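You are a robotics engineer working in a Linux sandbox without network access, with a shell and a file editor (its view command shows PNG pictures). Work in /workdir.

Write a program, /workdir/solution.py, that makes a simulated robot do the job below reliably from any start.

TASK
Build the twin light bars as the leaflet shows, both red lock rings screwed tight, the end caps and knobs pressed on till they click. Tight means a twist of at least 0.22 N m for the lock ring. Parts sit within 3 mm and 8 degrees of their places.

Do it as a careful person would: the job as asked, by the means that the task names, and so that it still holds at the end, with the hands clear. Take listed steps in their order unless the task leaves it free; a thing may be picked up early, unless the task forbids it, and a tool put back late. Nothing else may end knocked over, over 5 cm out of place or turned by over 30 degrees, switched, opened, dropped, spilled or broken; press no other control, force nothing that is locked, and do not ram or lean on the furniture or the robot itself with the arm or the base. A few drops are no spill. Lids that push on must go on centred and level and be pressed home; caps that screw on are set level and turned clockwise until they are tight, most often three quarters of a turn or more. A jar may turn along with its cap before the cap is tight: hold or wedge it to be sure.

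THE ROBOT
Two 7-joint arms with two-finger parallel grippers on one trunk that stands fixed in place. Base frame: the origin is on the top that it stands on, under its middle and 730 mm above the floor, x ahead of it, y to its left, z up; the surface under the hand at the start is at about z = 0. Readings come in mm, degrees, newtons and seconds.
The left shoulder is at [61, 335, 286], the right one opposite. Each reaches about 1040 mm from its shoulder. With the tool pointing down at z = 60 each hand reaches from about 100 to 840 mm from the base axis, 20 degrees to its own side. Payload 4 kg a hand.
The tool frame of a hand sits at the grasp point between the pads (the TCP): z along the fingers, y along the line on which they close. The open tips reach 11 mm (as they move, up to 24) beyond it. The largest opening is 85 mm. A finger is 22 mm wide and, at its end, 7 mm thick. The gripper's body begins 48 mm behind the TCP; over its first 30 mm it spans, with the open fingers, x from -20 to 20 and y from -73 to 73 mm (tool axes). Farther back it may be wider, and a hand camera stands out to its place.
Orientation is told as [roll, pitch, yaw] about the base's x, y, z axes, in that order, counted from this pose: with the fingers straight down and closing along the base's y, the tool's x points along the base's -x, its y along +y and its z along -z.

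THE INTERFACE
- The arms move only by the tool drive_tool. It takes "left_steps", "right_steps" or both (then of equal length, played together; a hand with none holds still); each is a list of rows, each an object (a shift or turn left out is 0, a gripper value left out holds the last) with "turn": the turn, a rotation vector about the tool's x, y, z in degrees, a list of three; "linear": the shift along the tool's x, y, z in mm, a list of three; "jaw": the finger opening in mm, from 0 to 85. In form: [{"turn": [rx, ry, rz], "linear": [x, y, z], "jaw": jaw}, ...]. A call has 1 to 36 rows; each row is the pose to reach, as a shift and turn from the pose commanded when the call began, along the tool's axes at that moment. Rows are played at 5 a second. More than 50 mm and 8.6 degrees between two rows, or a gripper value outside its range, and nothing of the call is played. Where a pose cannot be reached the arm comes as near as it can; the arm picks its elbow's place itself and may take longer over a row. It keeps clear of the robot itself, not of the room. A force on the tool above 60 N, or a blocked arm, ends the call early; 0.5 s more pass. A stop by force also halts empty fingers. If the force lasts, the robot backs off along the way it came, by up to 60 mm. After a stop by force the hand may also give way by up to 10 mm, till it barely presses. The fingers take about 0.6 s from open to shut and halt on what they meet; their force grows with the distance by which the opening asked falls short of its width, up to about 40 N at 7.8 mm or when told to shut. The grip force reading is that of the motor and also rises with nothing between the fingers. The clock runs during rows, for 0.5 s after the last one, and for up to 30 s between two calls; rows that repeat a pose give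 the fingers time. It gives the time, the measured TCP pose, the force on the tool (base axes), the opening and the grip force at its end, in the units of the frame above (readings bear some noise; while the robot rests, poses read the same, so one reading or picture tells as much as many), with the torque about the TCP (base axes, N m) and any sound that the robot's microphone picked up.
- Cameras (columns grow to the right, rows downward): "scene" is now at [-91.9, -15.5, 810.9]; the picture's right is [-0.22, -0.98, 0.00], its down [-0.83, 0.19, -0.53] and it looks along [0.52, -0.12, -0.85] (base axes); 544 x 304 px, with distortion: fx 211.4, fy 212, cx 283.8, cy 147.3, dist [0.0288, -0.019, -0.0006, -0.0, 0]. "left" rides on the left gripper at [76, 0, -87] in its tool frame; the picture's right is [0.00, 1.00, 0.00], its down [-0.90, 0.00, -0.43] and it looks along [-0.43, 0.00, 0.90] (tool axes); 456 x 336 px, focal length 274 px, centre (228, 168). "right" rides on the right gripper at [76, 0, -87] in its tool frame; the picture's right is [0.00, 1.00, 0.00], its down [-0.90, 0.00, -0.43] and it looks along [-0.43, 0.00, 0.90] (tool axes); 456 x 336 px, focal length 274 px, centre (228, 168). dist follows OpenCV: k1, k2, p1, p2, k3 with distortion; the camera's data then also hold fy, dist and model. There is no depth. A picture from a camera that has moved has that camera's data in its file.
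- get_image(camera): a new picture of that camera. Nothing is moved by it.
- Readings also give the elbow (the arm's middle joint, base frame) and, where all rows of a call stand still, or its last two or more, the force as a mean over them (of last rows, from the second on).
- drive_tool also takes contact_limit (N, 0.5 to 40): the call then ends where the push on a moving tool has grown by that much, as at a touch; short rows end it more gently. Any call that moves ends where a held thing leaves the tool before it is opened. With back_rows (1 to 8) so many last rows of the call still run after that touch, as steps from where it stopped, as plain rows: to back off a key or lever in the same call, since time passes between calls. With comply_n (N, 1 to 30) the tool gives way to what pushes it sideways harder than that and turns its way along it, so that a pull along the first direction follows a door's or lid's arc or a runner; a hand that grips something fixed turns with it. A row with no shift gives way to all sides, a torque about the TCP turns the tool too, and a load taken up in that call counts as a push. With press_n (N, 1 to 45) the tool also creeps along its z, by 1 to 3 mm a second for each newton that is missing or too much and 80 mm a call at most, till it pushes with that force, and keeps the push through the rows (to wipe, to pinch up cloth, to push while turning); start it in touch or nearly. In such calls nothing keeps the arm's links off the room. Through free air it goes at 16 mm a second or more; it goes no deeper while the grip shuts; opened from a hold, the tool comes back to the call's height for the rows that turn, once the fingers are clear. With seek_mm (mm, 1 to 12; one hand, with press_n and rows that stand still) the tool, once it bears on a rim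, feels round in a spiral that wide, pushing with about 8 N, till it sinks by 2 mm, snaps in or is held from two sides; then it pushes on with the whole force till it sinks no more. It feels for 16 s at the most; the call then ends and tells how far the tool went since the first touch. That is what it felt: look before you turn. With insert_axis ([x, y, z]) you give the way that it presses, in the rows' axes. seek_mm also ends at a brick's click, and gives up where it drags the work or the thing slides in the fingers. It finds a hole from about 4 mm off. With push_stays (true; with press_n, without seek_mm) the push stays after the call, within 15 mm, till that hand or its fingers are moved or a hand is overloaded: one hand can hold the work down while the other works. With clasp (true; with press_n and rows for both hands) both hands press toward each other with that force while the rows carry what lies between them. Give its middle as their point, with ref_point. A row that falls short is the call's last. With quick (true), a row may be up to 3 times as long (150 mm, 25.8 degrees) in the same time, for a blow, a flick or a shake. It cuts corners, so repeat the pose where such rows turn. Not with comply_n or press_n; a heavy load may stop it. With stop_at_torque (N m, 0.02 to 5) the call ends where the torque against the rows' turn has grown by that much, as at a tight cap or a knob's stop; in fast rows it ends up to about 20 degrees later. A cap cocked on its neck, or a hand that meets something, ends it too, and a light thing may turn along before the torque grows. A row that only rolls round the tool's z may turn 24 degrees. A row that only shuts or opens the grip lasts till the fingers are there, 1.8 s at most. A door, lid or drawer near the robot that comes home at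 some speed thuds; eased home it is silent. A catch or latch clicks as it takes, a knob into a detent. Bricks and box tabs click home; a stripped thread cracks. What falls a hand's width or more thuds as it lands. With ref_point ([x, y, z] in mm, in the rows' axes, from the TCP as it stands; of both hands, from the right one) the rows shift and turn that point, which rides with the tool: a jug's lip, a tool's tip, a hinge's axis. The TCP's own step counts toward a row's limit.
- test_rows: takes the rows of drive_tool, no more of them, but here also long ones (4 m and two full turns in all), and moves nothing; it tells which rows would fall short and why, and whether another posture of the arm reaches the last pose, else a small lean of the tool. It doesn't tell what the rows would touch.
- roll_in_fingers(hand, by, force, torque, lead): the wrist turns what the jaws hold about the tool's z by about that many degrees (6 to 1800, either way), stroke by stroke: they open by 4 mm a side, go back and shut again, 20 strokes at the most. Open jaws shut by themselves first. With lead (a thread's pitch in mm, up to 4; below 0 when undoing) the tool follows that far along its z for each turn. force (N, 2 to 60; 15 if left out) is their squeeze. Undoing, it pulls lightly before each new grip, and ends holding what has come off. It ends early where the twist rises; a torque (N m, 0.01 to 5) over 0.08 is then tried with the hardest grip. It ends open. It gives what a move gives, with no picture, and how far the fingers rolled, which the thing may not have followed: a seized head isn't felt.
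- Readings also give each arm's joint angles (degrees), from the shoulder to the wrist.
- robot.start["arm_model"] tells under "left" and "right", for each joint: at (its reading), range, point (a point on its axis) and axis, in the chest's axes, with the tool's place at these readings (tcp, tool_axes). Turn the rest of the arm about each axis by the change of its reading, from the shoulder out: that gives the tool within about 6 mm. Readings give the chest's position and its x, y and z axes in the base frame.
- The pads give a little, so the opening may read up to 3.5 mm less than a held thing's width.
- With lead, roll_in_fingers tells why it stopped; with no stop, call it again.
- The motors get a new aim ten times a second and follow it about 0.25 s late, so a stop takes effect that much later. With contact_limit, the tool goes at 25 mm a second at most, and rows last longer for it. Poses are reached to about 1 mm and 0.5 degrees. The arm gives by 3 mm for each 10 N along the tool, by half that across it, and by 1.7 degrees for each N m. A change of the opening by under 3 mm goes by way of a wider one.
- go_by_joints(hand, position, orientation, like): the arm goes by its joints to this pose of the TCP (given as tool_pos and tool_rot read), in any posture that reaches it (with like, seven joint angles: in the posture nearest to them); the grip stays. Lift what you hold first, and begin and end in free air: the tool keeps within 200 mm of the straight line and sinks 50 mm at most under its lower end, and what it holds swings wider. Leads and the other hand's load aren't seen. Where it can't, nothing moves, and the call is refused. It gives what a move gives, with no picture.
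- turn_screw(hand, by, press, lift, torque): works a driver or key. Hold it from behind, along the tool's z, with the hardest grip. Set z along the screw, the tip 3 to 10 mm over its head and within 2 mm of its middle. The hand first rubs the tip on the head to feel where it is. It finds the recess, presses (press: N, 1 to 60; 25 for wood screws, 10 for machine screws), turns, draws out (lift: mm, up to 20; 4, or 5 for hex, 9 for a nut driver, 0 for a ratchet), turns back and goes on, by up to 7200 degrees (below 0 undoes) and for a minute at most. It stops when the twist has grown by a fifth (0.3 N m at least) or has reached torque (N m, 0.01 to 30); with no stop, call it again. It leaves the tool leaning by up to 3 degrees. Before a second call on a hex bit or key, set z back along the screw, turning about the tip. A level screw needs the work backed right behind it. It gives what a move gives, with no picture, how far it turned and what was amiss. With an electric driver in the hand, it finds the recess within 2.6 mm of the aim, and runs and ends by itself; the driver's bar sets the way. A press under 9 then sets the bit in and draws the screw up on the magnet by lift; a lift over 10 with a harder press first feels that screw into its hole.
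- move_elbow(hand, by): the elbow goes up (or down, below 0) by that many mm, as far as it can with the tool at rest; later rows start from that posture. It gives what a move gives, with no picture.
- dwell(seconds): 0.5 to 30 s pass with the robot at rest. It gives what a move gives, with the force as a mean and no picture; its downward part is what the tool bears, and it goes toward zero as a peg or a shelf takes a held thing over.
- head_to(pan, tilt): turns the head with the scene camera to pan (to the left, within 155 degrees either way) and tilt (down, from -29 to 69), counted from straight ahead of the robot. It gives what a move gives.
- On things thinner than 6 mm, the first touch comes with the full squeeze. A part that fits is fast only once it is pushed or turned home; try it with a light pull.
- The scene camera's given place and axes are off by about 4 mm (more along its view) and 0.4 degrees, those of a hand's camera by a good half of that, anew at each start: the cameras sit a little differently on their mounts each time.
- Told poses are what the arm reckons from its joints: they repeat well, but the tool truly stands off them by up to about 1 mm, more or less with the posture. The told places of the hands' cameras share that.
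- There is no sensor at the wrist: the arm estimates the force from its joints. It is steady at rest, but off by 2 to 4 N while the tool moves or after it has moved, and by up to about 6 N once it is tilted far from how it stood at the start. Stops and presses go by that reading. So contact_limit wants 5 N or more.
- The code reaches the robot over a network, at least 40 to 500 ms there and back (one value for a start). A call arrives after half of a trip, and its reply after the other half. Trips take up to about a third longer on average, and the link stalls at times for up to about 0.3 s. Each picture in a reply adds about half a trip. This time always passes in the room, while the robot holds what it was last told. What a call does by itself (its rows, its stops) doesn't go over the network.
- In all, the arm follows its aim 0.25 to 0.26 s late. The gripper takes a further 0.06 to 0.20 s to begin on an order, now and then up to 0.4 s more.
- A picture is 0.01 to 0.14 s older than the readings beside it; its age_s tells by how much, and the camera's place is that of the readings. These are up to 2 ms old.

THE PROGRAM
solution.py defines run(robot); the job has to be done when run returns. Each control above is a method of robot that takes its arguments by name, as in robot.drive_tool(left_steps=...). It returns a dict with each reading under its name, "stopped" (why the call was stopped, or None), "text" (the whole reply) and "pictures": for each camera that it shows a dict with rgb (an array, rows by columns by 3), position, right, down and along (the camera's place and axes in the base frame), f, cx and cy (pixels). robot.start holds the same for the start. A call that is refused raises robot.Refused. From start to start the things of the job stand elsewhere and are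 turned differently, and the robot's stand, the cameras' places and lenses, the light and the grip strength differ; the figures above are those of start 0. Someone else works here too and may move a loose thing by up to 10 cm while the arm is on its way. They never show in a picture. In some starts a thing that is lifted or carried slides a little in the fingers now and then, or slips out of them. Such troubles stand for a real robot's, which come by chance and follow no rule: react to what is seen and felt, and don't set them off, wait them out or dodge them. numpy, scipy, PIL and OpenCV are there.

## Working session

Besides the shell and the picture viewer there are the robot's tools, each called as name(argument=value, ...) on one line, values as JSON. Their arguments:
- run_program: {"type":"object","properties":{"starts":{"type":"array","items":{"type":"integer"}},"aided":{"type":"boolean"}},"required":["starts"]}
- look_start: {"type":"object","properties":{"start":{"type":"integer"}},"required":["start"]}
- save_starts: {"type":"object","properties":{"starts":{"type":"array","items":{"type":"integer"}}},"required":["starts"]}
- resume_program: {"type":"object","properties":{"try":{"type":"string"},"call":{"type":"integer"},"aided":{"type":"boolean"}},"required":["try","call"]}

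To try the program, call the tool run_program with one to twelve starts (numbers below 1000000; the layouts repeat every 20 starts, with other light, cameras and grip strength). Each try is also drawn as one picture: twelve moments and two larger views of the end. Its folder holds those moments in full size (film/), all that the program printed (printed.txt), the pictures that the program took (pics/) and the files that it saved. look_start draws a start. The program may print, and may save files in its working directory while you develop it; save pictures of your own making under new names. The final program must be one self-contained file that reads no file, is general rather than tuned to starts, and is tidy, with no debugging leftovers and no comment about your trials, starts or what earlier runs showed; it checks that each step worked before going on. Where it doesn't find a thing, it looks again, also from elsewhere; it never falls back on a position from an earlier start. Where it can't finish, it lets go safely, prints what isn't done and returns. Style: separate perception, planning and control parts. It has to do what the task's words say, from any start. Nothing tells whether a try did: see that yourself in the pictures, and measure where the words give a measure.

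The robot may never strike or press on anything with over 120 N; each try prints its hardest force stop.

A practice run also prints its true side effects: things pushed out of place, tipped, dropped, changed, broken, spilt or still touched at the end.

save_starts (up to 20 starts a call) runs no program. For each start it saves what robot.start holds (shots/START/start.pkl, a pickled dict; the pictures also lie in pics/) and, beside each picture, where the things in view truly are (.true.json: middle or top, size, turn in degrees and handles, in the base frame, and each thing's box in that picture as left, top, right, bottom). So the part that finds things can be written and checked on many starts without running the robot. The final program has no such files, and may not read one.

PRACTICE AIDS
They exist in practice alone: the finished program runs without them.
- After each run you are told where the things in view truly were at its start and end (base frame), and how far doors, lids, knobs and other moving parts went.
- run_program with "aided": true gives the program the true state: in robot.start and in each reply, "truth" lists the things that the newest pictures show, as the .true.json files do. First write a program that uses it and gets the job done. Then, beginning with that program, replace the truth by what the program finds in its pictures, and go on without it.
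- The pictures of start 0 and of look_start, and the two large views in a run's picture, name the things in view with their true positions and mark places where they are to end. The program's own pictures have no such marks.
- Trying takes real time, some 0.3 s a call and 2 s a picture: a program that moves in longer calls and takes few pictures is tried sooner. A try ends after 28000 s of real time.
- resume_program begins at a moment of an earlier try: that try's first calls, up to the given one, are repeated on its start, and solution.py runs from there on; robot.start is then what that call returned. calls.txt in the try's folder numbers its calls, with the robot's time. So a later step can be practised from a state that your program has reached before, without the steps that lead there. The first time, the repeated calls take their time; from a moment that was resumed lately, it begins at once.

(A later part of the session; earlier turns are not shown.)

```bash
cd /workdir/dev; ls; wc -l src/*; cat mkfinal.sh; cat src/i_build.py
```

```text
benches
brief.sh
bycall.py
crop.py
dims.py
drop_hook.py
ed.py
env.py
exp1.py
expo.py
kit0.py
lib0.py
lint.py
mech.py
mk.sh
mkblind.sh
mkdrop.sh
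mkfinal.sh
mkslide.sh
mont.py
moved.py
pv.py
seq.py
sheet2.py
sheet3.py
show.py
show2.py
slide_hook.py
solution_run026.py
solution_run029.py
solution_run031.py
solution_v4.py
solution_v5.py
solution_v6.py
src
src_v1
src_v2a
src_v2b
src_v3
src_v4
src_v4a
src_v5
src_v6
stats.py
surv.py
t1.py
t10.py
t11.py
t12.py
t13.py
t14.py
t15.py
t16.py
t17.py
t18.py
t19.py
t1arm.py
t2.py
t20.py
t21.py
t22.py
t23.py
t24.py
t25.py
t26.py
t27.py
t28.py
t29.py
t3.py
t30.py
t31.py
t32.py
t33.py
t34.py
t35.py
t36.py
t37.py
t38.py
t39.py
t4.py
t40.py
t41.py
t411.py
t411b.py
t42.py
t43.py
t44.py
t5.py
t6.py
t7.py
t8.py
t9.py
tacross.py
tgain.py
tgain2.py
theld.py
tlook.py
tmiss.py
tools.py
tplan1.py
tplan2.py
tplan3.py
trank.py
tsus.py
  195 src/a_head.py
  167 src/b_kit.py
  220 src/c_fit.py
  165 src/d_find.py
  261 src/e_depth.py
  113 src/f_reach.py
  323 src/g_plan.py
  149 src/h_arm.py
  400 src/i_build.py
   24 src/z_dev.py
 2017 total
#!/bin/bash
cd /workdir/dev; cat src/[a-i]*.py | grep -v '#DEV$' > ../solution.py; python3 -c "import sys; sys.path.insert(0,'/workdir'); import solution" && wc -l ../solution.py
python3 lint.py


class Builder:
    """Does the job step by step, with one arm at a time."""
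    TRIES = 20

    def __init__(self, robot):
        self.robot = robot
        self.sounds = []
        self.arms = {side: Arm(robot, side, self.sounds) for side in SIDES}
        self.arm = self.arms["left"]
        self.bench = Bench()
        self.planner = Planner(self.bench)
        self.checked = set()  # the seats whose parts have been found to be fast and right down
        self.first_rounds, self.rounds = [], 0
        self.way_back = Move()  # returns the load to where it was taken from

    # ---- Getting about

    def go(self, goal, jaw=None):
        """Takes the working hand to a pose; where its arm meets a limit, once more from the usual posture."""
        terrain = self.planner.terrain()
        try:
            with suppress(OutOfReach):
                self.arm.travel(goal, terrain, jaw)
                return
            self.park(self.arm)
            self.arm.travel(goal, terrain, jaw)
        except Hindered:
            self.planner.tried.append((self.arm.side, goal))
            raise

    def park(self, arm):
        """Takes an arm out of the way and into its usual posture."""
        goal = raised(self.planner.parking_place(arm.side), arm.load.kind.height if arm.load else 0)
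        if apart(arm.aim, goal) > 10:
            try:
                arm.travel(goal, self.planner.terrain())
            except OutOfReach:
                arm.rise(max(goal[2, 3] - arm.aim[2, 3], 0))
        if np.abs(arm.joints - PARKED_JOINTS).max() > 30 or arm.awkward() or apart(arm.aim, goal) > 10:
            arm.unwind(goal)

    def use(self, side):
        """Makes this arm the working one, in a good posture and with the other one out of its way."""
        for other in SIDES.keys() - {side}:
            self.park(self.arms[other])
        self.arm = self.arms[side]
        if self.arm.awkward():
            self.park(self.arm)

    # ---- Looking around

    def look_from(self, tool):
        """A picture from a pose, or from as near to it as the arm comes."""
        with suppress(OutOfReach):
            self.go(tool, WIDE_OPEN)
        return self.arm.look()

    def look_around(self, steps):
        """Rounds of pictures of the whole table: one round for each step aside from the lookouts."""
        rounds = [[] for _ in steps]
        for side, lookouts in self.planner.lookouts().items():
            self.use(side)
            for (x, y, *rest), (views, (dx, dy)) in product(lookouts, zip(rounds, steps)):
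                views.append(self.look_from(own_side(side, x + dx, y + dy, *rest)))
        return rounds

    def check_exposure(self, views):
        """Notes if the brighter camera's half of a round is overexposed; the round is then of no use."""
        levels = np.median(np.reshape([view.brightness() for view in views], (len(SIDES), -1)), axis=1)
        level, side = max(zip(levels, SIDES))
        if BLIND(self.robot): level, side = 255, BLIND(self.robot)  #DEV
        if level > OVEREXPOSED:
            self.planner.dazzled = side
            raise Setback(f"the {side} camera is overexposed")

    def calibrate(self, side):
        """Finds a camera's true place on its hand by looking at the plinth from several sides."""
        self.use(side)
        x, y = self.bench.plinth.pose[:2, 3]
        tools = [tool_pose(x - 20, y, z, SIDES[side] * yaw) for yaw, z in ((0, 190), (90, 160), (180, 140), (250, 170))]
        mount = self.bench.calibrate([self.look_from(tool) for tool in tools])
        if mount is not None:
            self.arm.mount = mount
        elif side != self.planner.dazzled:
            raise Setback("the plinth is not seen clearly")

    def get_bearings(self):
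        """Finds the plinth, the cameras' places, the parts and the obstacles; from other places at each try."""
        self.use("right")
        steps = np.add(STEREO_STEPS, (-15 * (self.rounds % 3), 20 * (self.rounds % 2)))
        self.rounds += 1
        rounds = self.look_around(steps)
        if not self.planner.dazzled:
            self.check_exposure(rounds[0])
        if not self.bench.find_plinth(rounds):
            raise Setback("the plinth is not found")
        for side in reversed(SIDES):
            self.calibrate(side)
        mounts = [self.arms[side].mount for side, lookouts in self.planner.lookouts().items() for _ in lookouts]
        for views in rounds:
            for view, mount in zip(views, mounts):
                view.pose = view.tool @ mount
        self.bench.take_stock(rounds[0])
        for view in sum(rounds, []):
            view.cache.clear()
        self.bench.map_clutter(rounds)
        self.first_rounds = list(zip(steps, rounds))
        note("STEP", "battery pack", self.arm.reply["clock"])  #DEV
        return True

    def inspect(self, kind, spot):
        """Looks closely for a missing part around a spot, and tells whether it is there."""
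        side, tools = self.planner.close_lookouts(spot)
        self.use(side)
        note("inspect", kind.name, spot, side, len(tools))  #DEV
        return len(tools) > 1 and self.bench.identify([self.look_from(tool) for tool in tools], kind, spot)

    def take_stock(self):
        """Checks all parts' places, and searches for the parts that are missing; from other places each time."""
        step, first_views = self.first_rounds[self.rounds % len(self.first_rounds)]
        self.rounds += 1
        views, = self.look_around([step])
        self.bench.review(views)
        current = self.seats_left()[0]
        if current in self.bench.fitted or self.bench.lacking(current.kind):
            self.come_over(current)
        for seat in reversed(SEATS):
            if self.bench.in_doubt(views, seat):
                self.come_over(seat)
        for kind in KINDS:
            for spot in self.bench.suspects(views, first_views, kind) if self.bench.lacking(kind) else ():
                if self.bench.lacking(kind):
                    self.inspect(kind, spot)

    # ---- Picking up and putting down

    def locate(self, part, least=1.0):
        """Looks at a loose part and brings its pose up to date; it is a setback if it has gone."""
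        if self.bench.locate(self.arm.look(), part) < least:
            self.bench.forget(part)
            raise Setback(f"the {part.kind.name} is not where it was")

    def rehearse(self, move):
        """Whether the working arm can make the whole move from its present posture."""
        above, terrain = raised(move.grasp, LOOK_HEIGHT), self.planner.terrain(without=move.part)
        return self.arm.can_follow(terrain.way(move.side, self.arm.aim, above, [move.opening]), [move.grasp],
                                   terrain.way(move.side, move.grasp, move.release, [move.load.width], move.load))

    def can_make(self, move):
        """Whether the working arm can make a move; where its present posture won't do, it takes the usual one."""
        if self.rehearse(move):
            return True
        self.park(self.arm)
        return self.rehearse(move)

    def approach(self, seat):
        """Brings an open hand over the next part to move, and gives the move as a close look bears it out."""
        for _ in range(10):
            move = self.planner.next_move(seat)
            if move.side is None:
                raise Setback(f"no {seat.kind.name} is found within reach")
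            note("plan", move.part.kind.name, "to seat" if move.seat else "aside", move.side, round(move.cost, 1), move.load.width, move.grasp[:3, 3], lean_and_yaw(move.grasp)[0], round(lean_and_yaw(move.grasp)[1]), move.release[:3, 3], lean_and_yaw(move.release)[0], round(lean_and_yaw(move.release)[1]), "ends at lean", round(lean_of(move.release @ move.load.pose)))  #DEV
            self.use(move.side)
            self.planner.tried.append((move.side, move.grasp))
            if not self.can_make(move):
                self.planner.tried.append((move.side, move.release))
                continue
            planned = copy(move.part)
            self.go(raised(move.grasp, LOOK_HEIGHT), move.opening)
            self.locate(move.part)
            if length(move.part.middle - planned.middle) < 5 and angle_between(move.part.pose, planned.pose) < 12:
                return replace(move, grasp=move.part.pose @ inverse(planned.pose) @ move.grasp)
            self.planner.tried.pop()
        raise Setback(f"no way is found to take the {seat.kind.name}")

    def pick(self, move):
        """Comes down around the part, notes how it sits between the fingers, and grips it."""
        arm, part, load = self.arm, move.part, copy(move.load)
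        arm.slide(raised(move.grasp, LOOK_HEIGHT - 5))
        arm.slide(move.grasp, 5, contact_limit=12)
        self.locate(part, least=0.3)
        seen = inverse(arm.aim) @ part.pose
        offset = (seen - load.pose)[:3, 3]
        if part.stands and length(offset) > 5:
            raise Setback(f"the {part.kind.name} has moved")
        load.pose = shifted(load.pose, offset * (1, 0, 1))
        if part.kind is ADAPTER:
            load.pose = load.pose @ upright(yaw=wrapped(yaw_of(inverse(load.pose) @ seen), 90))
        self.bench.forget(part)
        arm.set_jaw(0)
        note("grip", offset, arm.opening, arm.joints)  #DEV
        if move.seat is None and arm.opening > 10:
            load.width = min(load.width, arm.opening)  # a part that is pinched aslant may turn
        if not -3.6 < arm.opening - load.width < 2:
            arm.set_jaw(move.opening)
            raise Setback(f"the {part.kind.name} is not properly in the fingers")
        arm.load, self.way_back = load, replace(move, release=move.grasp)

    def put_down(self, move):
        """Sets the load gently on the table, and looks how it has come to rest."""
        arm, goal = self.arm, Part(move.load.kind, move.release @ move.load.pose)
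        self.go(raised(move.release, 2 * HOVER_GAP))
        doubt = 0.5 if follow_load(arm.look(), arm.load) else 1.5 * HOVER_GAP
        release = goal.pose @ inverse(arm.load.pose)
        arm.slide(raised(release, doubt + 8), 6)
        arm.push(raised(release, -doubt), 1.5, 6)
        arm.let_go(PICK_SLACK)
        self.bench.forget(goal)
        arm.rise(Terrain.OVER_ALL_PARTS - tip_height(arm.aim, move.load.width))
        return self.inspect(goal.kind, goal.middle)

    # ---- Fitting

    def watch_load(self):
        """A picture with the load in it; it is a setback if the load has slid."""
        view, load = self.arm.look(), self.arm.load
        if not follow_load(view, load):
            raise Setback(f"the {load.kind.name} has slid in the fingers")
        if load.kind is ADAPTER:  # its round body may roll between the pads, and its socket is square
            note("peg turn", round(yaw_of(inverse(view.tool @ load.pose) @ turned_to_peg(view, view.tool @ load.pose)), 1))  #DEV
            load.pose = inverse(view.tool) @ turned_to_peg(view, view.tool @ load.pose)
        return view

    def line_up(self, move):
        """Brings the load just over its seat, and gives the tool's pose with the load seated."""
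        def seated(place):
            tools = alike(kind, place) @ inverse(self.arm.load.pose)
            return min(tools, key=lambda tool: angle_between(move.release, tool))

        kind = move.seat.kind
        goal = seated(self.bench.plinth.pose @ move.seat.pose)
        self.go(shifted(raised(goal, kind.entry + HOVER_GAP), goal[:3, 0] * (-HOVER_BACK, -HOVER_BACK, 0)))
        view = self.watch_load()
        place = self.bench.sight(view.without(self.arm.load.placed(view.tool).hulls()), move.seat)
        if place is None:
            raise Setback(f"the seat of the {kind.name} is not seen")
        just_over = raised(seated(place), kind.entry + 5)
        self.arm.slide(raised(seated(place), kind.entry + HOVER_GAP - 2))
        self.arm.slide(just_over, 4, contact_limit=12)
        if self.watch_load().tool[2, 3] > just_over[2, 3] + 2.5:
            raise Setback(f"the {kind.name} has touched down too soon")
        note("over", (self.arm.aim - seated(place))[:2, 3])  #DEV
        return seated(place)

    def clicked(self):
        """Whether a catch has been heard to take in this step, and not to let go since."""
        heard = " ".join(self.sounds)
        return heard.rfind("snap") > heard.rfind("pop")

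    def push_home(self, kind, goal):
        """Lowers the load onto its seat, and tells whether it has gone in."""
        landing = raised(goal, THREAD_LENGTH if kind is RING else 0)
        for force in (8, 14) if kind.clicks else (8,):
            self.arm.push(raised(landing, -12), 2.8 if kind is TUBE else 1.5, force)
            gap = self.arm.pose[2, 3] - landing[2, 3]
            note("push", round(gap, 1), self.sounds)  #DEV
            if self.clicked() or gap > kind.entry - 4:
                break
        return self.clicked() or -5 < gap < (SEATED if kind is RING else 2.5)

    def insert(self, move):
        """Puts the load on its seat; where it catches on the way in, tries again a little to the side."""
        arm, kind = self.arm, move.seat.kind
        for x, y, yaw in ((0, 0, 0), (0, 0, 0), (0.9, 0, 4), (-0.9, 0, -4), (0, 0.9, -4), (0, -0.9, 4)):
            goal = self.line_up(move) @ arm.load.pose @ upright(x, y, 0, yaw) @ inverse(arm.load.pose)
            arm.slide(raised(goal, kind.entry + 3))
            if self.push_home(kind, goal):
                break
        else:
            raise Setback(f"the {kind.name} does not go onto its seat")
        arm.let_go(TIGHT_SLACK)
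        self.bench.fitted.append(move.seat)
        arm.rise(LOOK_HEIGHT)

    def come_over(self, seat):
        """Looks at a seat from straight above, and gives the tool's pose for the usual grip on the part there."""
        side, tool = self.planner.over_seat(seat, self.arm.side)
        self.use(side)
        self.go(raised(tool, LOOK_HEIGHT), seat.kind.width + TIGHT_SLACK)
        view, before = self.arm.look(), self.bench.plinth.pose
        self.bench.follow_plinth(view.without(seat.placed(before).hulls(), 6))
        self.bench.check_seat(view, seat)
        return self.bench.plinth.pose @ inverse(before) @ tool

    def press(self, seat, tool):
        """Presses a knob or a cap home with the shut fingertips."""
        on_top = raised(tool, seat.kind.height + tip_reach(0) - seat.kind.grip_height)
        self.arm.set_jaw(0)
        self.arm.slide(raised(on_top, seat.kind.entry + 3), 6)
        for force in (10, 20):
            if not self.clicked():
                self.arm.push(raised(on_top, -12), 1.5, force)
                note("press", round(self.arm.pose[2, 3] - on_top[2, 3], 1), self.sounds)  #DEV
        home = self.clicked() or self.arm.pose[2, 3] < on_top[2, 3] + 1
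        self.arm.rise(LOOK_HEIGHT - seat.kind.height)
        self.arm.set_jaw(seat.kind.width + TIGHT_SLACK)
        if not home:
            raise Setback(f"the {seat.kind.name} does not click home")

    def tighten(self, tool):
        """Screws a lock ring down till it takes well over the twist asked for."""
        self.arm.slide(raised(tool, THREAD_LENGTH - 1), 5, contact_limit=12)
        for _ in range(4):
            stopped = self.arm.roll(1.6 * TIGHT_TWIST)
            note("roll", self.arm.reply["fingers rolled"], self.arm.pose[:3, 3] - tool[:3, 3])  #DEV
            if stopped or self.arm.pose[2, 3] < tool[2, 3] - SEATED:
                break
        self.arm.rise(LOOK_HEIGHT)
        if "torque asked for" not in str(stopped):
            raise Setback("the lock ring has not come tight")

    def make_fast(self, seat):
        """Makes sure that a part is on its seat, and screws or presses it home if it is of that sort."""
        tool = self.come_over(seat)
        if seat not in self.bench.fitted:
            raise Setback(f"the {seat.kind.name} is not on its seat")
        self.planner.tried.append((self.arm.side, tool))
        if seat.kind is RING:
            self.tighten(tool)
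        elif seat.kind.clicks:
            self.press(seat, tool)

    def advance(self):
        """Makes a move toward filling the next seat, and tells whether its part is fitted and fast."""
        seat, fast = self.seats_left()[0], False
        if seat not in self.bench.fitted:
            move = self.approach(seat)
            self.pick(move)
            if move.seat is None:
                if not self.put_down(move):
                    raise Setback(f"the {move.part.kind.name} has not stayed where it was put")
                return False
            self.insert(move)
            fast = self.clicked() if seat.kind.clicks else seat.kind is not RING
        if not fast:
            self.make_fast(seat)
        if self.bench.check_seat(self.arm.look(), seat) > SEATED:
            raise Setback(f"the {seat.kind.name} is not down on its seat")
        self.checked.add(seat)
        return True

    # ---- The whole job

    def seats_left(self):
        return [seat for seat in SEATS if not (seat in self.bench.fitted and seat in self.checked)]

    def free_hand(self):
        """Lifts the working hand clear, and sets down what it holds."""
        arm = self.arm
        if arm.holds_load():
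            arm.rise(LOOK_HEIGHT)
            move = self.planner.put_down(arm.side, arm.load)
            self.put_down(move if move.side else self.way_back)
        else:
            if arm.load:
                self.bench.forget(arm.load.placed(arm.pose))
                arm.let_go(TIGHT_SLACK)
            arm.rise(np.clip(340 - arm.aim[2, 3], 0, 2 * LOOK_HEIGHT))

    def persist(self, step, recover=None):
        """Repeats a step till it tells that it is done; after a setback, frees the hand and recovers first."""
        troubled = False
        self.planner.tried.clear()
        self.sounds.clear()
        for _ in range(self.TRIES):
            try:
                if troubled:
                    self.free_hand()
                if troubled and recover:
                    recover()
                troubled = False
                if step():
                    return True
            except (Setback, self.robot.Refused) as setback:
                print(f"Setback: {setback}.")
                note("SETBACK", setback)  #DEV
                troubled = True
        return False

    def withdraw(self):
        self.free_hand()
        self.park(self.arm)
        return True

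    def build(self):
        """Does the job as far as it can, and gives the seats that are left."""
        if self.persist(self.get_bearings):
            for _ in range(2 * len(SEATS)):  # a part that has come off is fitted again
                if not self.seats_left() or not self.persist(self.advance, self.take_stock):
                    break
                if self.seats_left(): note("STEP", self.seats_left()[0].kind.name, self.arm.reply["clock"])  #DEV
        self.persist(self.withdraw)
        return self.seats_left()


def run(robot):
    left = Builder(robot).build()
    print(f"Not done: {', '.join(seat.kind.name for seat in left)}." if left else "The twin light bars are built.")
```

```bash
cd /workdir/dev; cat src/a_head.py src/b_kit.py src/h_arm.py
```

```text
"""Builds the twin light bars: finds the kit, then fits its parts in the leaflet's order.

The file has four parts: the shapes of the kit and the hand, perception, planning
and control. Lengths are in mm, angles in degrees, and poses are 4x4 matrices.
"""
from contextlib import suppress
from copy import copy
from dataclasses import dataclass, replace
from functools import lru_cache
from itertools import combinations, product

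import cv2
import numpy as np
from scipy import ndimage
from scipy.spatial.transform import Rotation

# =============================================================================
# Shapes
# =============================================================================


def pose_of(position=(0, 0, 0), turn=(0, 0, 0)):
    """The pose at a position, turned by a rotation vector."""
    pose = np.eye(4)
    pose[:3, :3] = cv2.Rodrigues(np.radians(np.asarray(turn, float)))[0]
    pose[:3, 3] = position
    return pose


def upright(x=0.0, y=0.0, z=0.0, yaw=0.0):
    return pose_of((x, y, z), (0, 0, yaw))


def shifted(pose, shift):
    return pose_of(shift) @ pose


def raised(pose, height):
    return shifted(pose, (0, 0, height))


def inverse(pose):
    return np.linalg.inv(pose)


def carry(pose, points):
    """Points given in a pose's frame, or in those of a stack of poses, in the frame outside."""
    return np.asarray(points, float) @ np.swapaxes(pose[..., :3, :3], -1, -2) + (
        pose[:3, 3] if pose.ndim == 2 else pose[:, None, :3, 3])


def turn_of(pose):
    return Rotation.from_matrix(pose[:3, :3]).as_rotvec(degrees=True)


def yaw_of(pose):
    return np.degrees(np.arctan2(pose[1, 0], pose[0, 0]))


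def lean_of(pose):
    """The angle between a pose's z axis and the vertical."""
    return np.degrees(np.arccos(np.clip(pose[2, 2], -1, 1)))


def wrapped(angle, period=360.0):
    return (angle + period / 2) % period - period / 2


def length(vectors):
    return np.linalg.norm(vectors, axis=-1)


def angle_between(a, b):
    return np.degrees(np.arccos(np.clip(((a[:3, :3] * b[:3, :3]).sum() - 1) / 2, -1, 1)))


def turned_about(point, turn):
    """The motion that turns by a rotation vector about a point."""
    return pose_of(point, turn) @ pose_of(np.negative(point))


def apart(a, b):
    """The level distance between two poses."""
    return length(a[:2, 3] - b[:2, 3])


def circle(radius, z, at=(0, 0)):
    count = 36 if radius > 8 else 12
    angles = np.arange(count) * 2 * np.pi / count
    radius = radius / np.sqrt(np.cos(np.pi / count))
    return np.c_[at[0] + radius * np.cos(angles), at[1] + radius * np.sin(angles), np.full(count, z)]


def rectangle(size_x, size_y, z, at=(0, 0)):
    corners = np.array([[1, -1], [1, 1], [-1, 1], [-1, -1]]) * [size_x / 2, size_y / 2]
    return np.c_[corners + at, np.full(4, z)]


def square(size, z, at=(0, 0)):
    return rectangle(size, size, z, at)


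class Solid:
    """A convex body, lofted through level outlines from the lowest to the highest."""

    def __init__(self, *outlines):
        self.outlines = np.array(outlines, float)
        self.corners = self.outlines.reshape(-1, 3)
        lower, upper = self.outlines[:-1], self.outlines[1:]
        sides = np.cross(np.roll(lower, -1, axis=1) - lower, upper - lower)
        self.sides = sides / length(sides)[..., None]
        self.normals = np.vstack([self.sides.reshape(-1, 3), [[0, 0, -1], [0, 0, 1]]])
        anchors = np.vstack([lower.reshape(-1, 3), lower[0, :1], upper[-1, :1]])
        self.offsets = (self.normals * anchors).sum(1)

    def edges(self):
        """Yields each edge's two ends and the normals of the two faces that meet there."""
        count = self.outlines.shape[1]
        flat = np.tile([0.0, 0, 1], (1, count, 1))
        faces = np.concatenate([-flat, self.sides, flat])
        for level, i in product(range(len(self.outlines)), range(count)):
            ring = self.outlines[level]
            yield ring[i], ring[(i + 1) % count], faces[level, i], faces[level + 1, i]
            if level:
                yield self.outlines[level - 1, i], ring[i], faces[level, i - 1], faces[level, i]

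    def contains(self, points):
        return (points @ self.normals.T < self.offsets).all(-1)

    def hides(self, points, eye):
        """Which of the points this body hides from the eye."""
        outside = points @ self.normals.T - self.offsets + 0.1
        rate = (eye - points) @ self.normals.T
        crossing = -outside / np.where(np.abs(rate) < 1e-9, 1e-9, rate)
        enter = np.where(rate < 0, crossing, 0).max(1)
        leave = np.where(rate >= 0, crossing, 1).min(1)
        return enter < leave


class Shape:
    """Solids and flat marks, with points sampled along all their edges.

    A mark shows from the side from which it runs anticlockwise. An edge shows
    within the outline where its faces meet at the crease angle or more.
    """

    def __init__(self, solids, marks=(), crease=72, marks_only=False):
        self.solids, self.marks = list(solids), list(marks)
        self.corners = np.vstack([solid.corners for solid in self.solids])
        edges = [] if marks_only else [edge for solid in self.solids for edge in solid.edges()]
        for mark in self.marks:
            face = np.cross(mark[1] - mark[0], mark[2] - mark[1])
            edges += [(a, b, face, (0, 0, 0)) for a, b in zip(mark, np.roll(mark, -1, 0))]
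        samples = []
        for start, end, face_a, face_b in edges:
            size = length(end - start)
            count = 1 if size < 3.2 else int(min(size, 2.2 * np.sqrt(size)))
            for share in (np.arange(count) + 0.8) / (count + 0.6):
                samples.append((start + share * (end - start), (end - start) / size, face_a, face_b))
        self.points, self.tangents, self.face_a, self.face_b = np.array(samples).transpose(1, 0, 2)
        self.sharp = (self.face_a * self.face_b).sum(1) < np.cos(np.radians(crease))

    def visible_edges(self, eye):
        """The points and directions of the outline and the creases that the eye sees."""
        sight = eye - self.points
        front_a, front_b = (self.face_a * sight).sum(1) > 0, (self.face_b * sight).sum(1) > 0
        index = np.flatnonzero((front_a != front_b) | (front_a & self.sharp))
        for solid in self.solids:
            index = index[~solid.hides(self.points[index], eye)]
        return self.points[index], self.tangents[index]

    def placed(self, pose):
        solids = [Solid(*carry(pose, solid.outlines)) for solid in self.solids]
        return Shape(solids, [carry(pose, mark) for mark in self.marks])

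    def __add__(self, other):
        return Shape(self.solids + other.solids, self.marks + other.marks)


def turned_body(*profile, at=(0, 0)):
    return Solid(*(circle(radius, z, at) for radius, z in profile))


def square_body(*profile, at=(0, 0)):
    return Solid(*(square(size, z, at) for size, z in profile))


def box(xs, ys, zs):
    return np.array(list(product(xs, ys, zs)), float)


def wire_points(hulls):
    """Points along the lines between the corners of each hull."""
    pairs = [pair for hull in hulls for pair in combinations(hull, 2)]
    return np.vstack([np.linspace(a, b, int(length(a - b) / 5) + 2) for a, b in pairs])


@dataclass(eq=False)
class Kind:
    """A sort of part. Its frame lies in the middle of its base, with z up as it is fitted."""
    name: str
    shape: Shape
    patches: list  # (colour, points) that tell it from other things, the most telling first
    clarity: float  # the score that it reaches at least where it is plainly seen
    symmetry: int = 0  # the turn about z after which it is the same; 0 where it is round
    width: float = 0  # between the pads, in the usual grip
    grip_height: float = 0  # of the TCP over the base, in the usual grip
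    holds: tuple = ()  # (height, yaw, width) of all places where it can be pinched across its axis
    entry: float = 0  # how far it goes down from the top of its peg or well
    clicks: bool = False

    @property
    def height(self):
        return self.shape.corners[:, 2].max()

    @property
    def middle(self):
        return np.array([0, 0, self.height / 2])

    @property
    def anchor(self):
        """The middle of its most telling patch."""
        return self.patches[0][1].mean(0)

    @property
    def extent(self):
        """How far it reaches from its anchor."""
        return length(self.shape.corners - self.anchor).max()


def dots(radius, *heights, at=(0, 0)):
    return np.vstack([circle(1, z) * (radius, radius, 1) + (*at, 0) for z in heights])


STUDS = ((-95, 0), (95, 0))
BLUE_SHAFT, WHITE_SHAFT, WELL = (-28, -25), (28, -25), (0, 17)
DECK = 28
PEG = Shape([square_body((7.8, 14), (7.8, 23.6), (5.2, 26))], crease=15)

PLINTH = Kind(
    "plinth",
    Shape([Solid(rectangle(259, 89.2, 1.4), rectangle(259, 89.2, 26.7), rectangle(256.4, 86.6, DECK))]
          + [turned_body((13.65, DECK), (13.65, 39.8), at=at) for at in STUDS]
          + [square_body((5.9, 39.8), (5.9, 45.3), (3.6, 47), at=at) for at in STUDS]
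          + [turned_body((3, DECK), (3, 37.5), (2, 39), at=at) for at in (BLUE_SHAFT, WHITE_SHAFT)],
          [circle(12.7, DECK, BLUE_SHAFT), circle(12.7, DECK, WHITE_SHAFT), rectangle(56.6, 36.6, DECK, WELL)]),
    [("blue", dots(8, DECK, at=BLUE_SHAFT))]
    + [("dark", dots(3, DECK, at=corner[:2])) for corner in rectangle(236, 68, DECK)]
    + [("pale", dots(8, DECK, at=WHITE_SHAFT))],
    clarity=0.2, symmetry=360)
BATTERY = Kind(
    "battery pack",
    Shape([Solid(rectangle(51, 31, 0), rectangle(56, 36, 2.8), rectangle(56, 36, 28.7), rectangle(53.4, 33.4, 30))],
          [rectangle(2.5, 20, 30, (x, 0)) for x in (-10, 10)]),
    [("yellow", box((-24, -15, 15, 24), (-14, 0, 14), (4, 26)))],
    clarity=0.55, symmetry=180, width=36, grip_height=41, entry=16,
    holds=tuple((z, yaw, width) for z in (8, 15, 22) for yaw, width in ((0, 36), (90, 56))))
WHITE_KNOB = Kind(
    "white knob",
    Shape([turned_body((9.9, 0), (9.9, 14.8), (8.8, 16))], [circle(3.1, 0)[::-1]]),
    [("white", dots(5, 12))],
    clarity=0.48, width=19.6, grip_height=27, entry=10, clicks=True, holds=((1.5, 0, 19.6), (14.5, 0, 19.6)))
BLUE_KNOB = replace(WHITE_KNOB, name="blue knob", patches=[("blue", dots(7, 3, 13))], clarity=0.58)
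ADAPTER = Kind(
    "foot adapter",
    Shape([turned_body((12.9, 0), (12.9, 3.1)), turned_body((10.5, 3.1), (10.5, 12.6), (9.4, 14)), *PEG.solids]),
    [("brass", dots(2.5, 18, 23)), ("pale", dots(9, 12))],
    clarity=0.4, symmetry=90, width=20.8, grip_height=28.5, entry=7, holds=((3, 0, 25.8),))
RING = Kind(
    "lock ring",
    Shape([turned_body((18.8, 0), (18.8, 16))], [circle(10.8, 16), circle(13.8, 0)[::-1]]),
    [("red", dots(16, 3, 13))],
    clarity=0.48, width=37.6, grip_height=25, entry=35, holds=((1, 0, 37.6), (8, 0, 37.6), (15, 0, 37.6)))
STICK = Kind(
    "light stick",
    Shape([turned_body((14, 0), (14, 16)), square_body((15.2, 16), (15.2, 91.6), (11.2, 95.8)),
           square_body((7.8, 95.8), (7.8, 105.6), (5.2, 108))]),
    [("brass", dots(2.5, 103)), ("black", dots(11, 11)), ("pale", dots(5, 35, 75))],
    clarity=0.36, symmetry=90, width=15.2, grip_height=95, entry=12, holds=((8, 0, 28), (55, 0, 15.2), (80, 0, 15.2)))
TUBE = Kind(
    "diffuser tube",
    Shape([turned_body((14, 0), (14, 78.5))], [circle(11, 78.5), circle(11, 0)[::-1]]),
    [("sky", dots(12, *np.linspace(3, 75.5, 6))[::2])],
    clarity=0.45, width=27.6, grip_height=75, entry=92, holds=((15, 0, 27.6), (39, 0, 27.6), (63, 0, 27.6)))
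CAP = Kind(
    "end cap",
    Shape([turned_body((14, 0), (14, 16), (11, 19))], [circle(5.7, 0)[::-1]]),
    [("black", dots(10, 4, 14))],
    clarity=0.55, width=27.6, grip_height=27, entry=12, clicks=True, holds=((1, 0, 27.6), (8, 0, 27.6), (15, 0, 27.6)))
KINDS = (STICK, TUBE, BATTERY, RING, ADAPTER, CAP, BLUE_KNOB, WHITE_KNOB)


@dataclass(eq=False)
class Part:
    kind: Kind
    pose: np.ndarray

    def placed(self, pose):
        return Part(self.kind, pose @ self.pose)

    def hulls(self):
        return [carry(self.pose, solid.corners) for solid in self.kind.shape.solids]

    @property
    def middle(self):
        return carry(self.pose, self.kind.middle)

    @property
    def points(self):
        return carry(self.pose, self.kind.shape.points)

    @property
    def stands(self):
        """Whether it is upright on the table."""
        return lean_of(self.pose) < 9 and abs(self.pose[2, 3]) < 3.5


@dataclass(eq=False)
class Load(Part):
    """A part in the fingers, with its pose in the tool's frame and its width between the pads."""
    width: float


# Every part in its place on the plinth, in the leaflet's order.
TOWER = ((ADAPTER, 40), (RING, 31.2), (STICK, 54), (TUBE, 70), (STICK, 150), (TUBE, 166), (CAP, 246))
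SEATS = [Part(BATTERY, upright(*WELL, 12.3)),
         Part(WHITE_KNOB, upright(*WHITE_SHAFT, 29)),
         Part(BLUE_KNOB, upright(*BLUE_SHAFT, 29)),
         *(Part(kind, upright(*at, z)) for kind, z in TOWER for at in STUDS)]
THREAD_LENGTH, THREAD_LEAD, TIGHT_TWIST = 5.6, 2.0, 0.22
SEATED = 3.5

COLUMNS, COLUMN_RADIUS = np.array([(60, 330), (0, 0), (60, -330)]), 62
DOWN = np.diag([-1.0, 1, -1, 1])
CAMERA_MOUNT = pose_of((75.7, 0, -86.7), (0, -25.49, 0)) @ upright(yaw=90)
SIGHT_LINES = np.linspace([CAMERA_MOUNT[:3, 3]], [(0, -8, 15), (0, 8, 15)], 20).reshape(-1, 3)  # to between the pads
WIDE_OPEN = 85


def tip_reach(opening):
    """How far the fingertips stand beyond the TCP at this opening."""
    return np.interp(opening, (0, 20, 40, 60, 75, 85), (24.2, 23.8, 22.2, 18.8, 14.8, 11))


@lru_cache
def finger_hulls(opening):
    """The corners, in the tool's frame, of the fingertips and of the links behind them."""
    inner, tip = min(opening, WIDE_OPEN) / 2, tip_reach(opening)
    profiles = ((11, ((inner, tip), (inner + 8.5, tip), (inner + 13, tip - 42), (inner, tip - 42))),
                (15, ((inner + 3, tip - 37), (inner + 32, tip - 44), (68, tip - 100), (40, tip - 104))),
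                (20, ((inner, tip - 47), (inner + 12, tip - 50), (32, -75), (0, -75))))
    return np.array([[(x, side * y, z) for x in (-half, half) for y, z in profile]
                     for half, profile in profiles for side in (1, -1)])


@lru_cache
def hand_points(opening):
    """Points over the fingers, the cameras and the wrist, in the tool's frame."""
    housings = [box((63, 97), (-14, 14), (-114, -84)), box((36, 70), (-5, 5), (-125, -103)),
                box((-55, -30), (-19, 19), (-120, -84)), box((36, 70), (-46, 46), (-175, -146))]
    wrist = [circle(38 if z > -215 else 48, z) for z in range(-100, -340, -10)] + [circle(28, -100)]
    return np.unique(np.round(np.vstack([wire_points([*finger_hulls(opening), *housings]), *wrist])), axis=0)


# =============================================================================
# Control
# =============================================================================


class Setback(Exception):
    """A step did not go as planned."""


class Hindered(Setback):
    """An arm has not got to a pose."""


class OutOfReach(Hindered):
    """An arm cannot get to a pose from its present posture."""


class Arm:
    """One arm with its gripper and its camera."""

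    def __init__(self, robot, side, sounds):
        self.robot, self.side, self.sounds = robot, side, sounds
        self.mount = CAMERA_MOUNT
        self.load = None
        self.read(robot.start)
        self.aim = self.pose

    def read(self, reply):
        """Takes the readings from a reply, and gives the reason if its call was stopped."""
        def reading(name):
            return np.array(reply[f"{self.side}_{name}"], float)

        turn = Rotation.from_euler("xyz", reading("tool_rot"), degrees=True).as_rotvec(degrees=True)
        self.pose = pose_of(reading("tool_pos"), turn) @ DOWN
        self.opening, self.joints, self.elbow = float(reading("width")), reading("joint angles"), reading("elbow")
        self.sounds += [line[6:].strip() for line in reply["text"].splitlines() if line.startswith("heard:")]
        if "heard:" in reply["text"] or reply["stopped"] and "changed by as much" not in reply["stopped"]: note("reply", str(reply["stopped"])[:95], self.sounds[-2:], reading("ft_force"))  #DEV
        self.reply = reply  #DEV
        return reply["stopped"]

    def holds_load(self):
        return self.load is not None and self.opening > self.load.width - 4

    def rows(self, poses, **more):
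        steps = [inverse(self.aim) @ pose for pose in poses]
        return {f"{self.side}_steps": [{"linear": step[:3, 3].tolist(), "turn": turn_of(step).tolist(), **more}
                                       for step in steps]}

    def can_follow(self, *legs):
        """Whether the arm can go through these lists of poses, as far as that can be tested."""
        skip = sum(map(len, legs)) // 30 + 1
        try:
            reply = self.robot.test_rows(**self.rows([pose for leg in legs for pose in leg[::-skip][::-1]]))
        except self.robot.Refused:
            note("test refused")  #DEV
            return True
        if "fall short" in reply["text"]: note("test", reply["text"][:200].replace("\n", " "))  #DEV
        return "fall short" not in reply["text"]

    def drive(self, poses, jaw=None, **options):
        """Plays the poses as rows, and gives the reason if that was stopped."""
        for first in range(0, len(poses), 36):
            batch = poses[first:first + 36]
            rows = self.rows(batch) if jaw is None else self.rows(batch, jaw=float(min(jaw, WIDE_OPEN)))
            reply = self.robot.drive_tool(**rows, **options)
            stopped = self.read(reply)
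            short = length((self.pose - batch[-1])[:3, 3]) > 8 or angle_between(self.pose, batch[-1]) > 3
            self.aim = self.pose if stopped or short else batch[-1]
            if short and not stopped: note("short", batch[-1][:3, 3], lean_and_yaw(batch[-1]), self.pose[:3, 3], self.joints, [x[:200] for x in self.reply["text"].splitlines() if not x.startswith(("left_", "right_", "chest", "head", "clock"))])  #DEV
            if self.load and (not self.holds_load() or "left the tool" in str(stopped)):
                raise Setback(f"the {self.load.kind.name} slipped out of the fingers")
            if stopped:
                return stopped
            if short and "out of reach" in reply["text"]:
                raise OutOfReach(f"the {self.side} arm fell short")
            if short:
                raise Hindered(f"the {self.side} arm was held back")
        return None

    def move(self, poses, jaw=None, **options):
        """Plays the poses and comes to rest; any stop is a setback."""
        easing = line_between(([self.aim] + poses)[-2], poses[-1], 7)
        stopped = self.drive(poses[:-1] + easing + poses[-1:], jaw, **options)
        if stopped:
            raise Hindered(stopped)

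    def slide(self, goal, stride=15, **options):
        """Goes straight to a pose."""
        self.move(line_between(self.aim, goal, stride), **options)

    def rise(self, height):
        """Goes straight up, as far as the arm reaches."""
        with suppress(OutOfReach):
            self.slide(raised(self.aim, height))

    def travel(self, goal, terrain, jaw=None):
        """Goes over all obstacles to the goal."""
        openings = {self.opening, self.opening if jaw is None else jaw}
        self.move(terrain.way(self.side, self.aim, goal, openings, self.load), jaw)

    def awkward(self):
        """Whether the shoulder, the elbow or the wrist has drifted toward its limits."""
        swivel = Posture(self.side, self.pose).swivel(self.elbow)
        return self.joints[[1, 5]].min() < 6 or np.abs(self.joints[[0, 2, 4]]).max() > 135 or not -45 < swivel < 65

    def unwind(self, pose):
        """Goes by the joints into the usual posture, with the tool pointing down at this pose.

        Where the tool would swing too wide on that way, the wrist is straightened first.
        """
        for _ in range(3):
            with suppress(self.robot.Refused):
                self.read(self.robot.go_by_joints(hand=self.side, position=pose[:3, 3].tolist(),
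                                                  orientation=[0, 0, float(yaw_of(pose @ DOWN))], like=PARKED_JOINTS))
                self.aim = self.pose
                if self.awkward(): note("unwind left awkward", self.joints)  #DEV
                return
            note("unwind refused", self.joints)  #DEV
            with suppress(OutOfReach):
                self.slide(straightened(self.aim, self.elbow), 30)

    def push(self, goal, stride, force):
        """Goes toward a pose till something pushes back with this force."""
        with suppress(OutOfReach):
            self.drive(line_between(self.aim, goal, stride), contact_limit=force)

    def roll(self, torque):
        """Screws on what is between the fingers for a while, and gives the reason if that was stopped."""
        reply = self.robot.roll_in_fingers(hand=self.side, by=1500, force=25, torque=torque, lead=THREAD_LEAD)
        stopped = self.read(reply)
        self.aim = self.pose
        return stopped

    def set_jaw(self, opening):
        self.drive([self.aim], opening)

    def let_go(self, slack):
        opening, self.load = self.load.width + slack, None
        self.set_jaw(opening)

    def look(self):
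        """Takes a picture; it also tells the tool's pose more finely than the readings do."""
        reply = self.robot.get_image(camera=self.side)
        view = View(reply["pictures"][self.side], self.mount, self.opening)
        self.aim = view.tool
        record(self, reply, view)  #DEV
        return view
```

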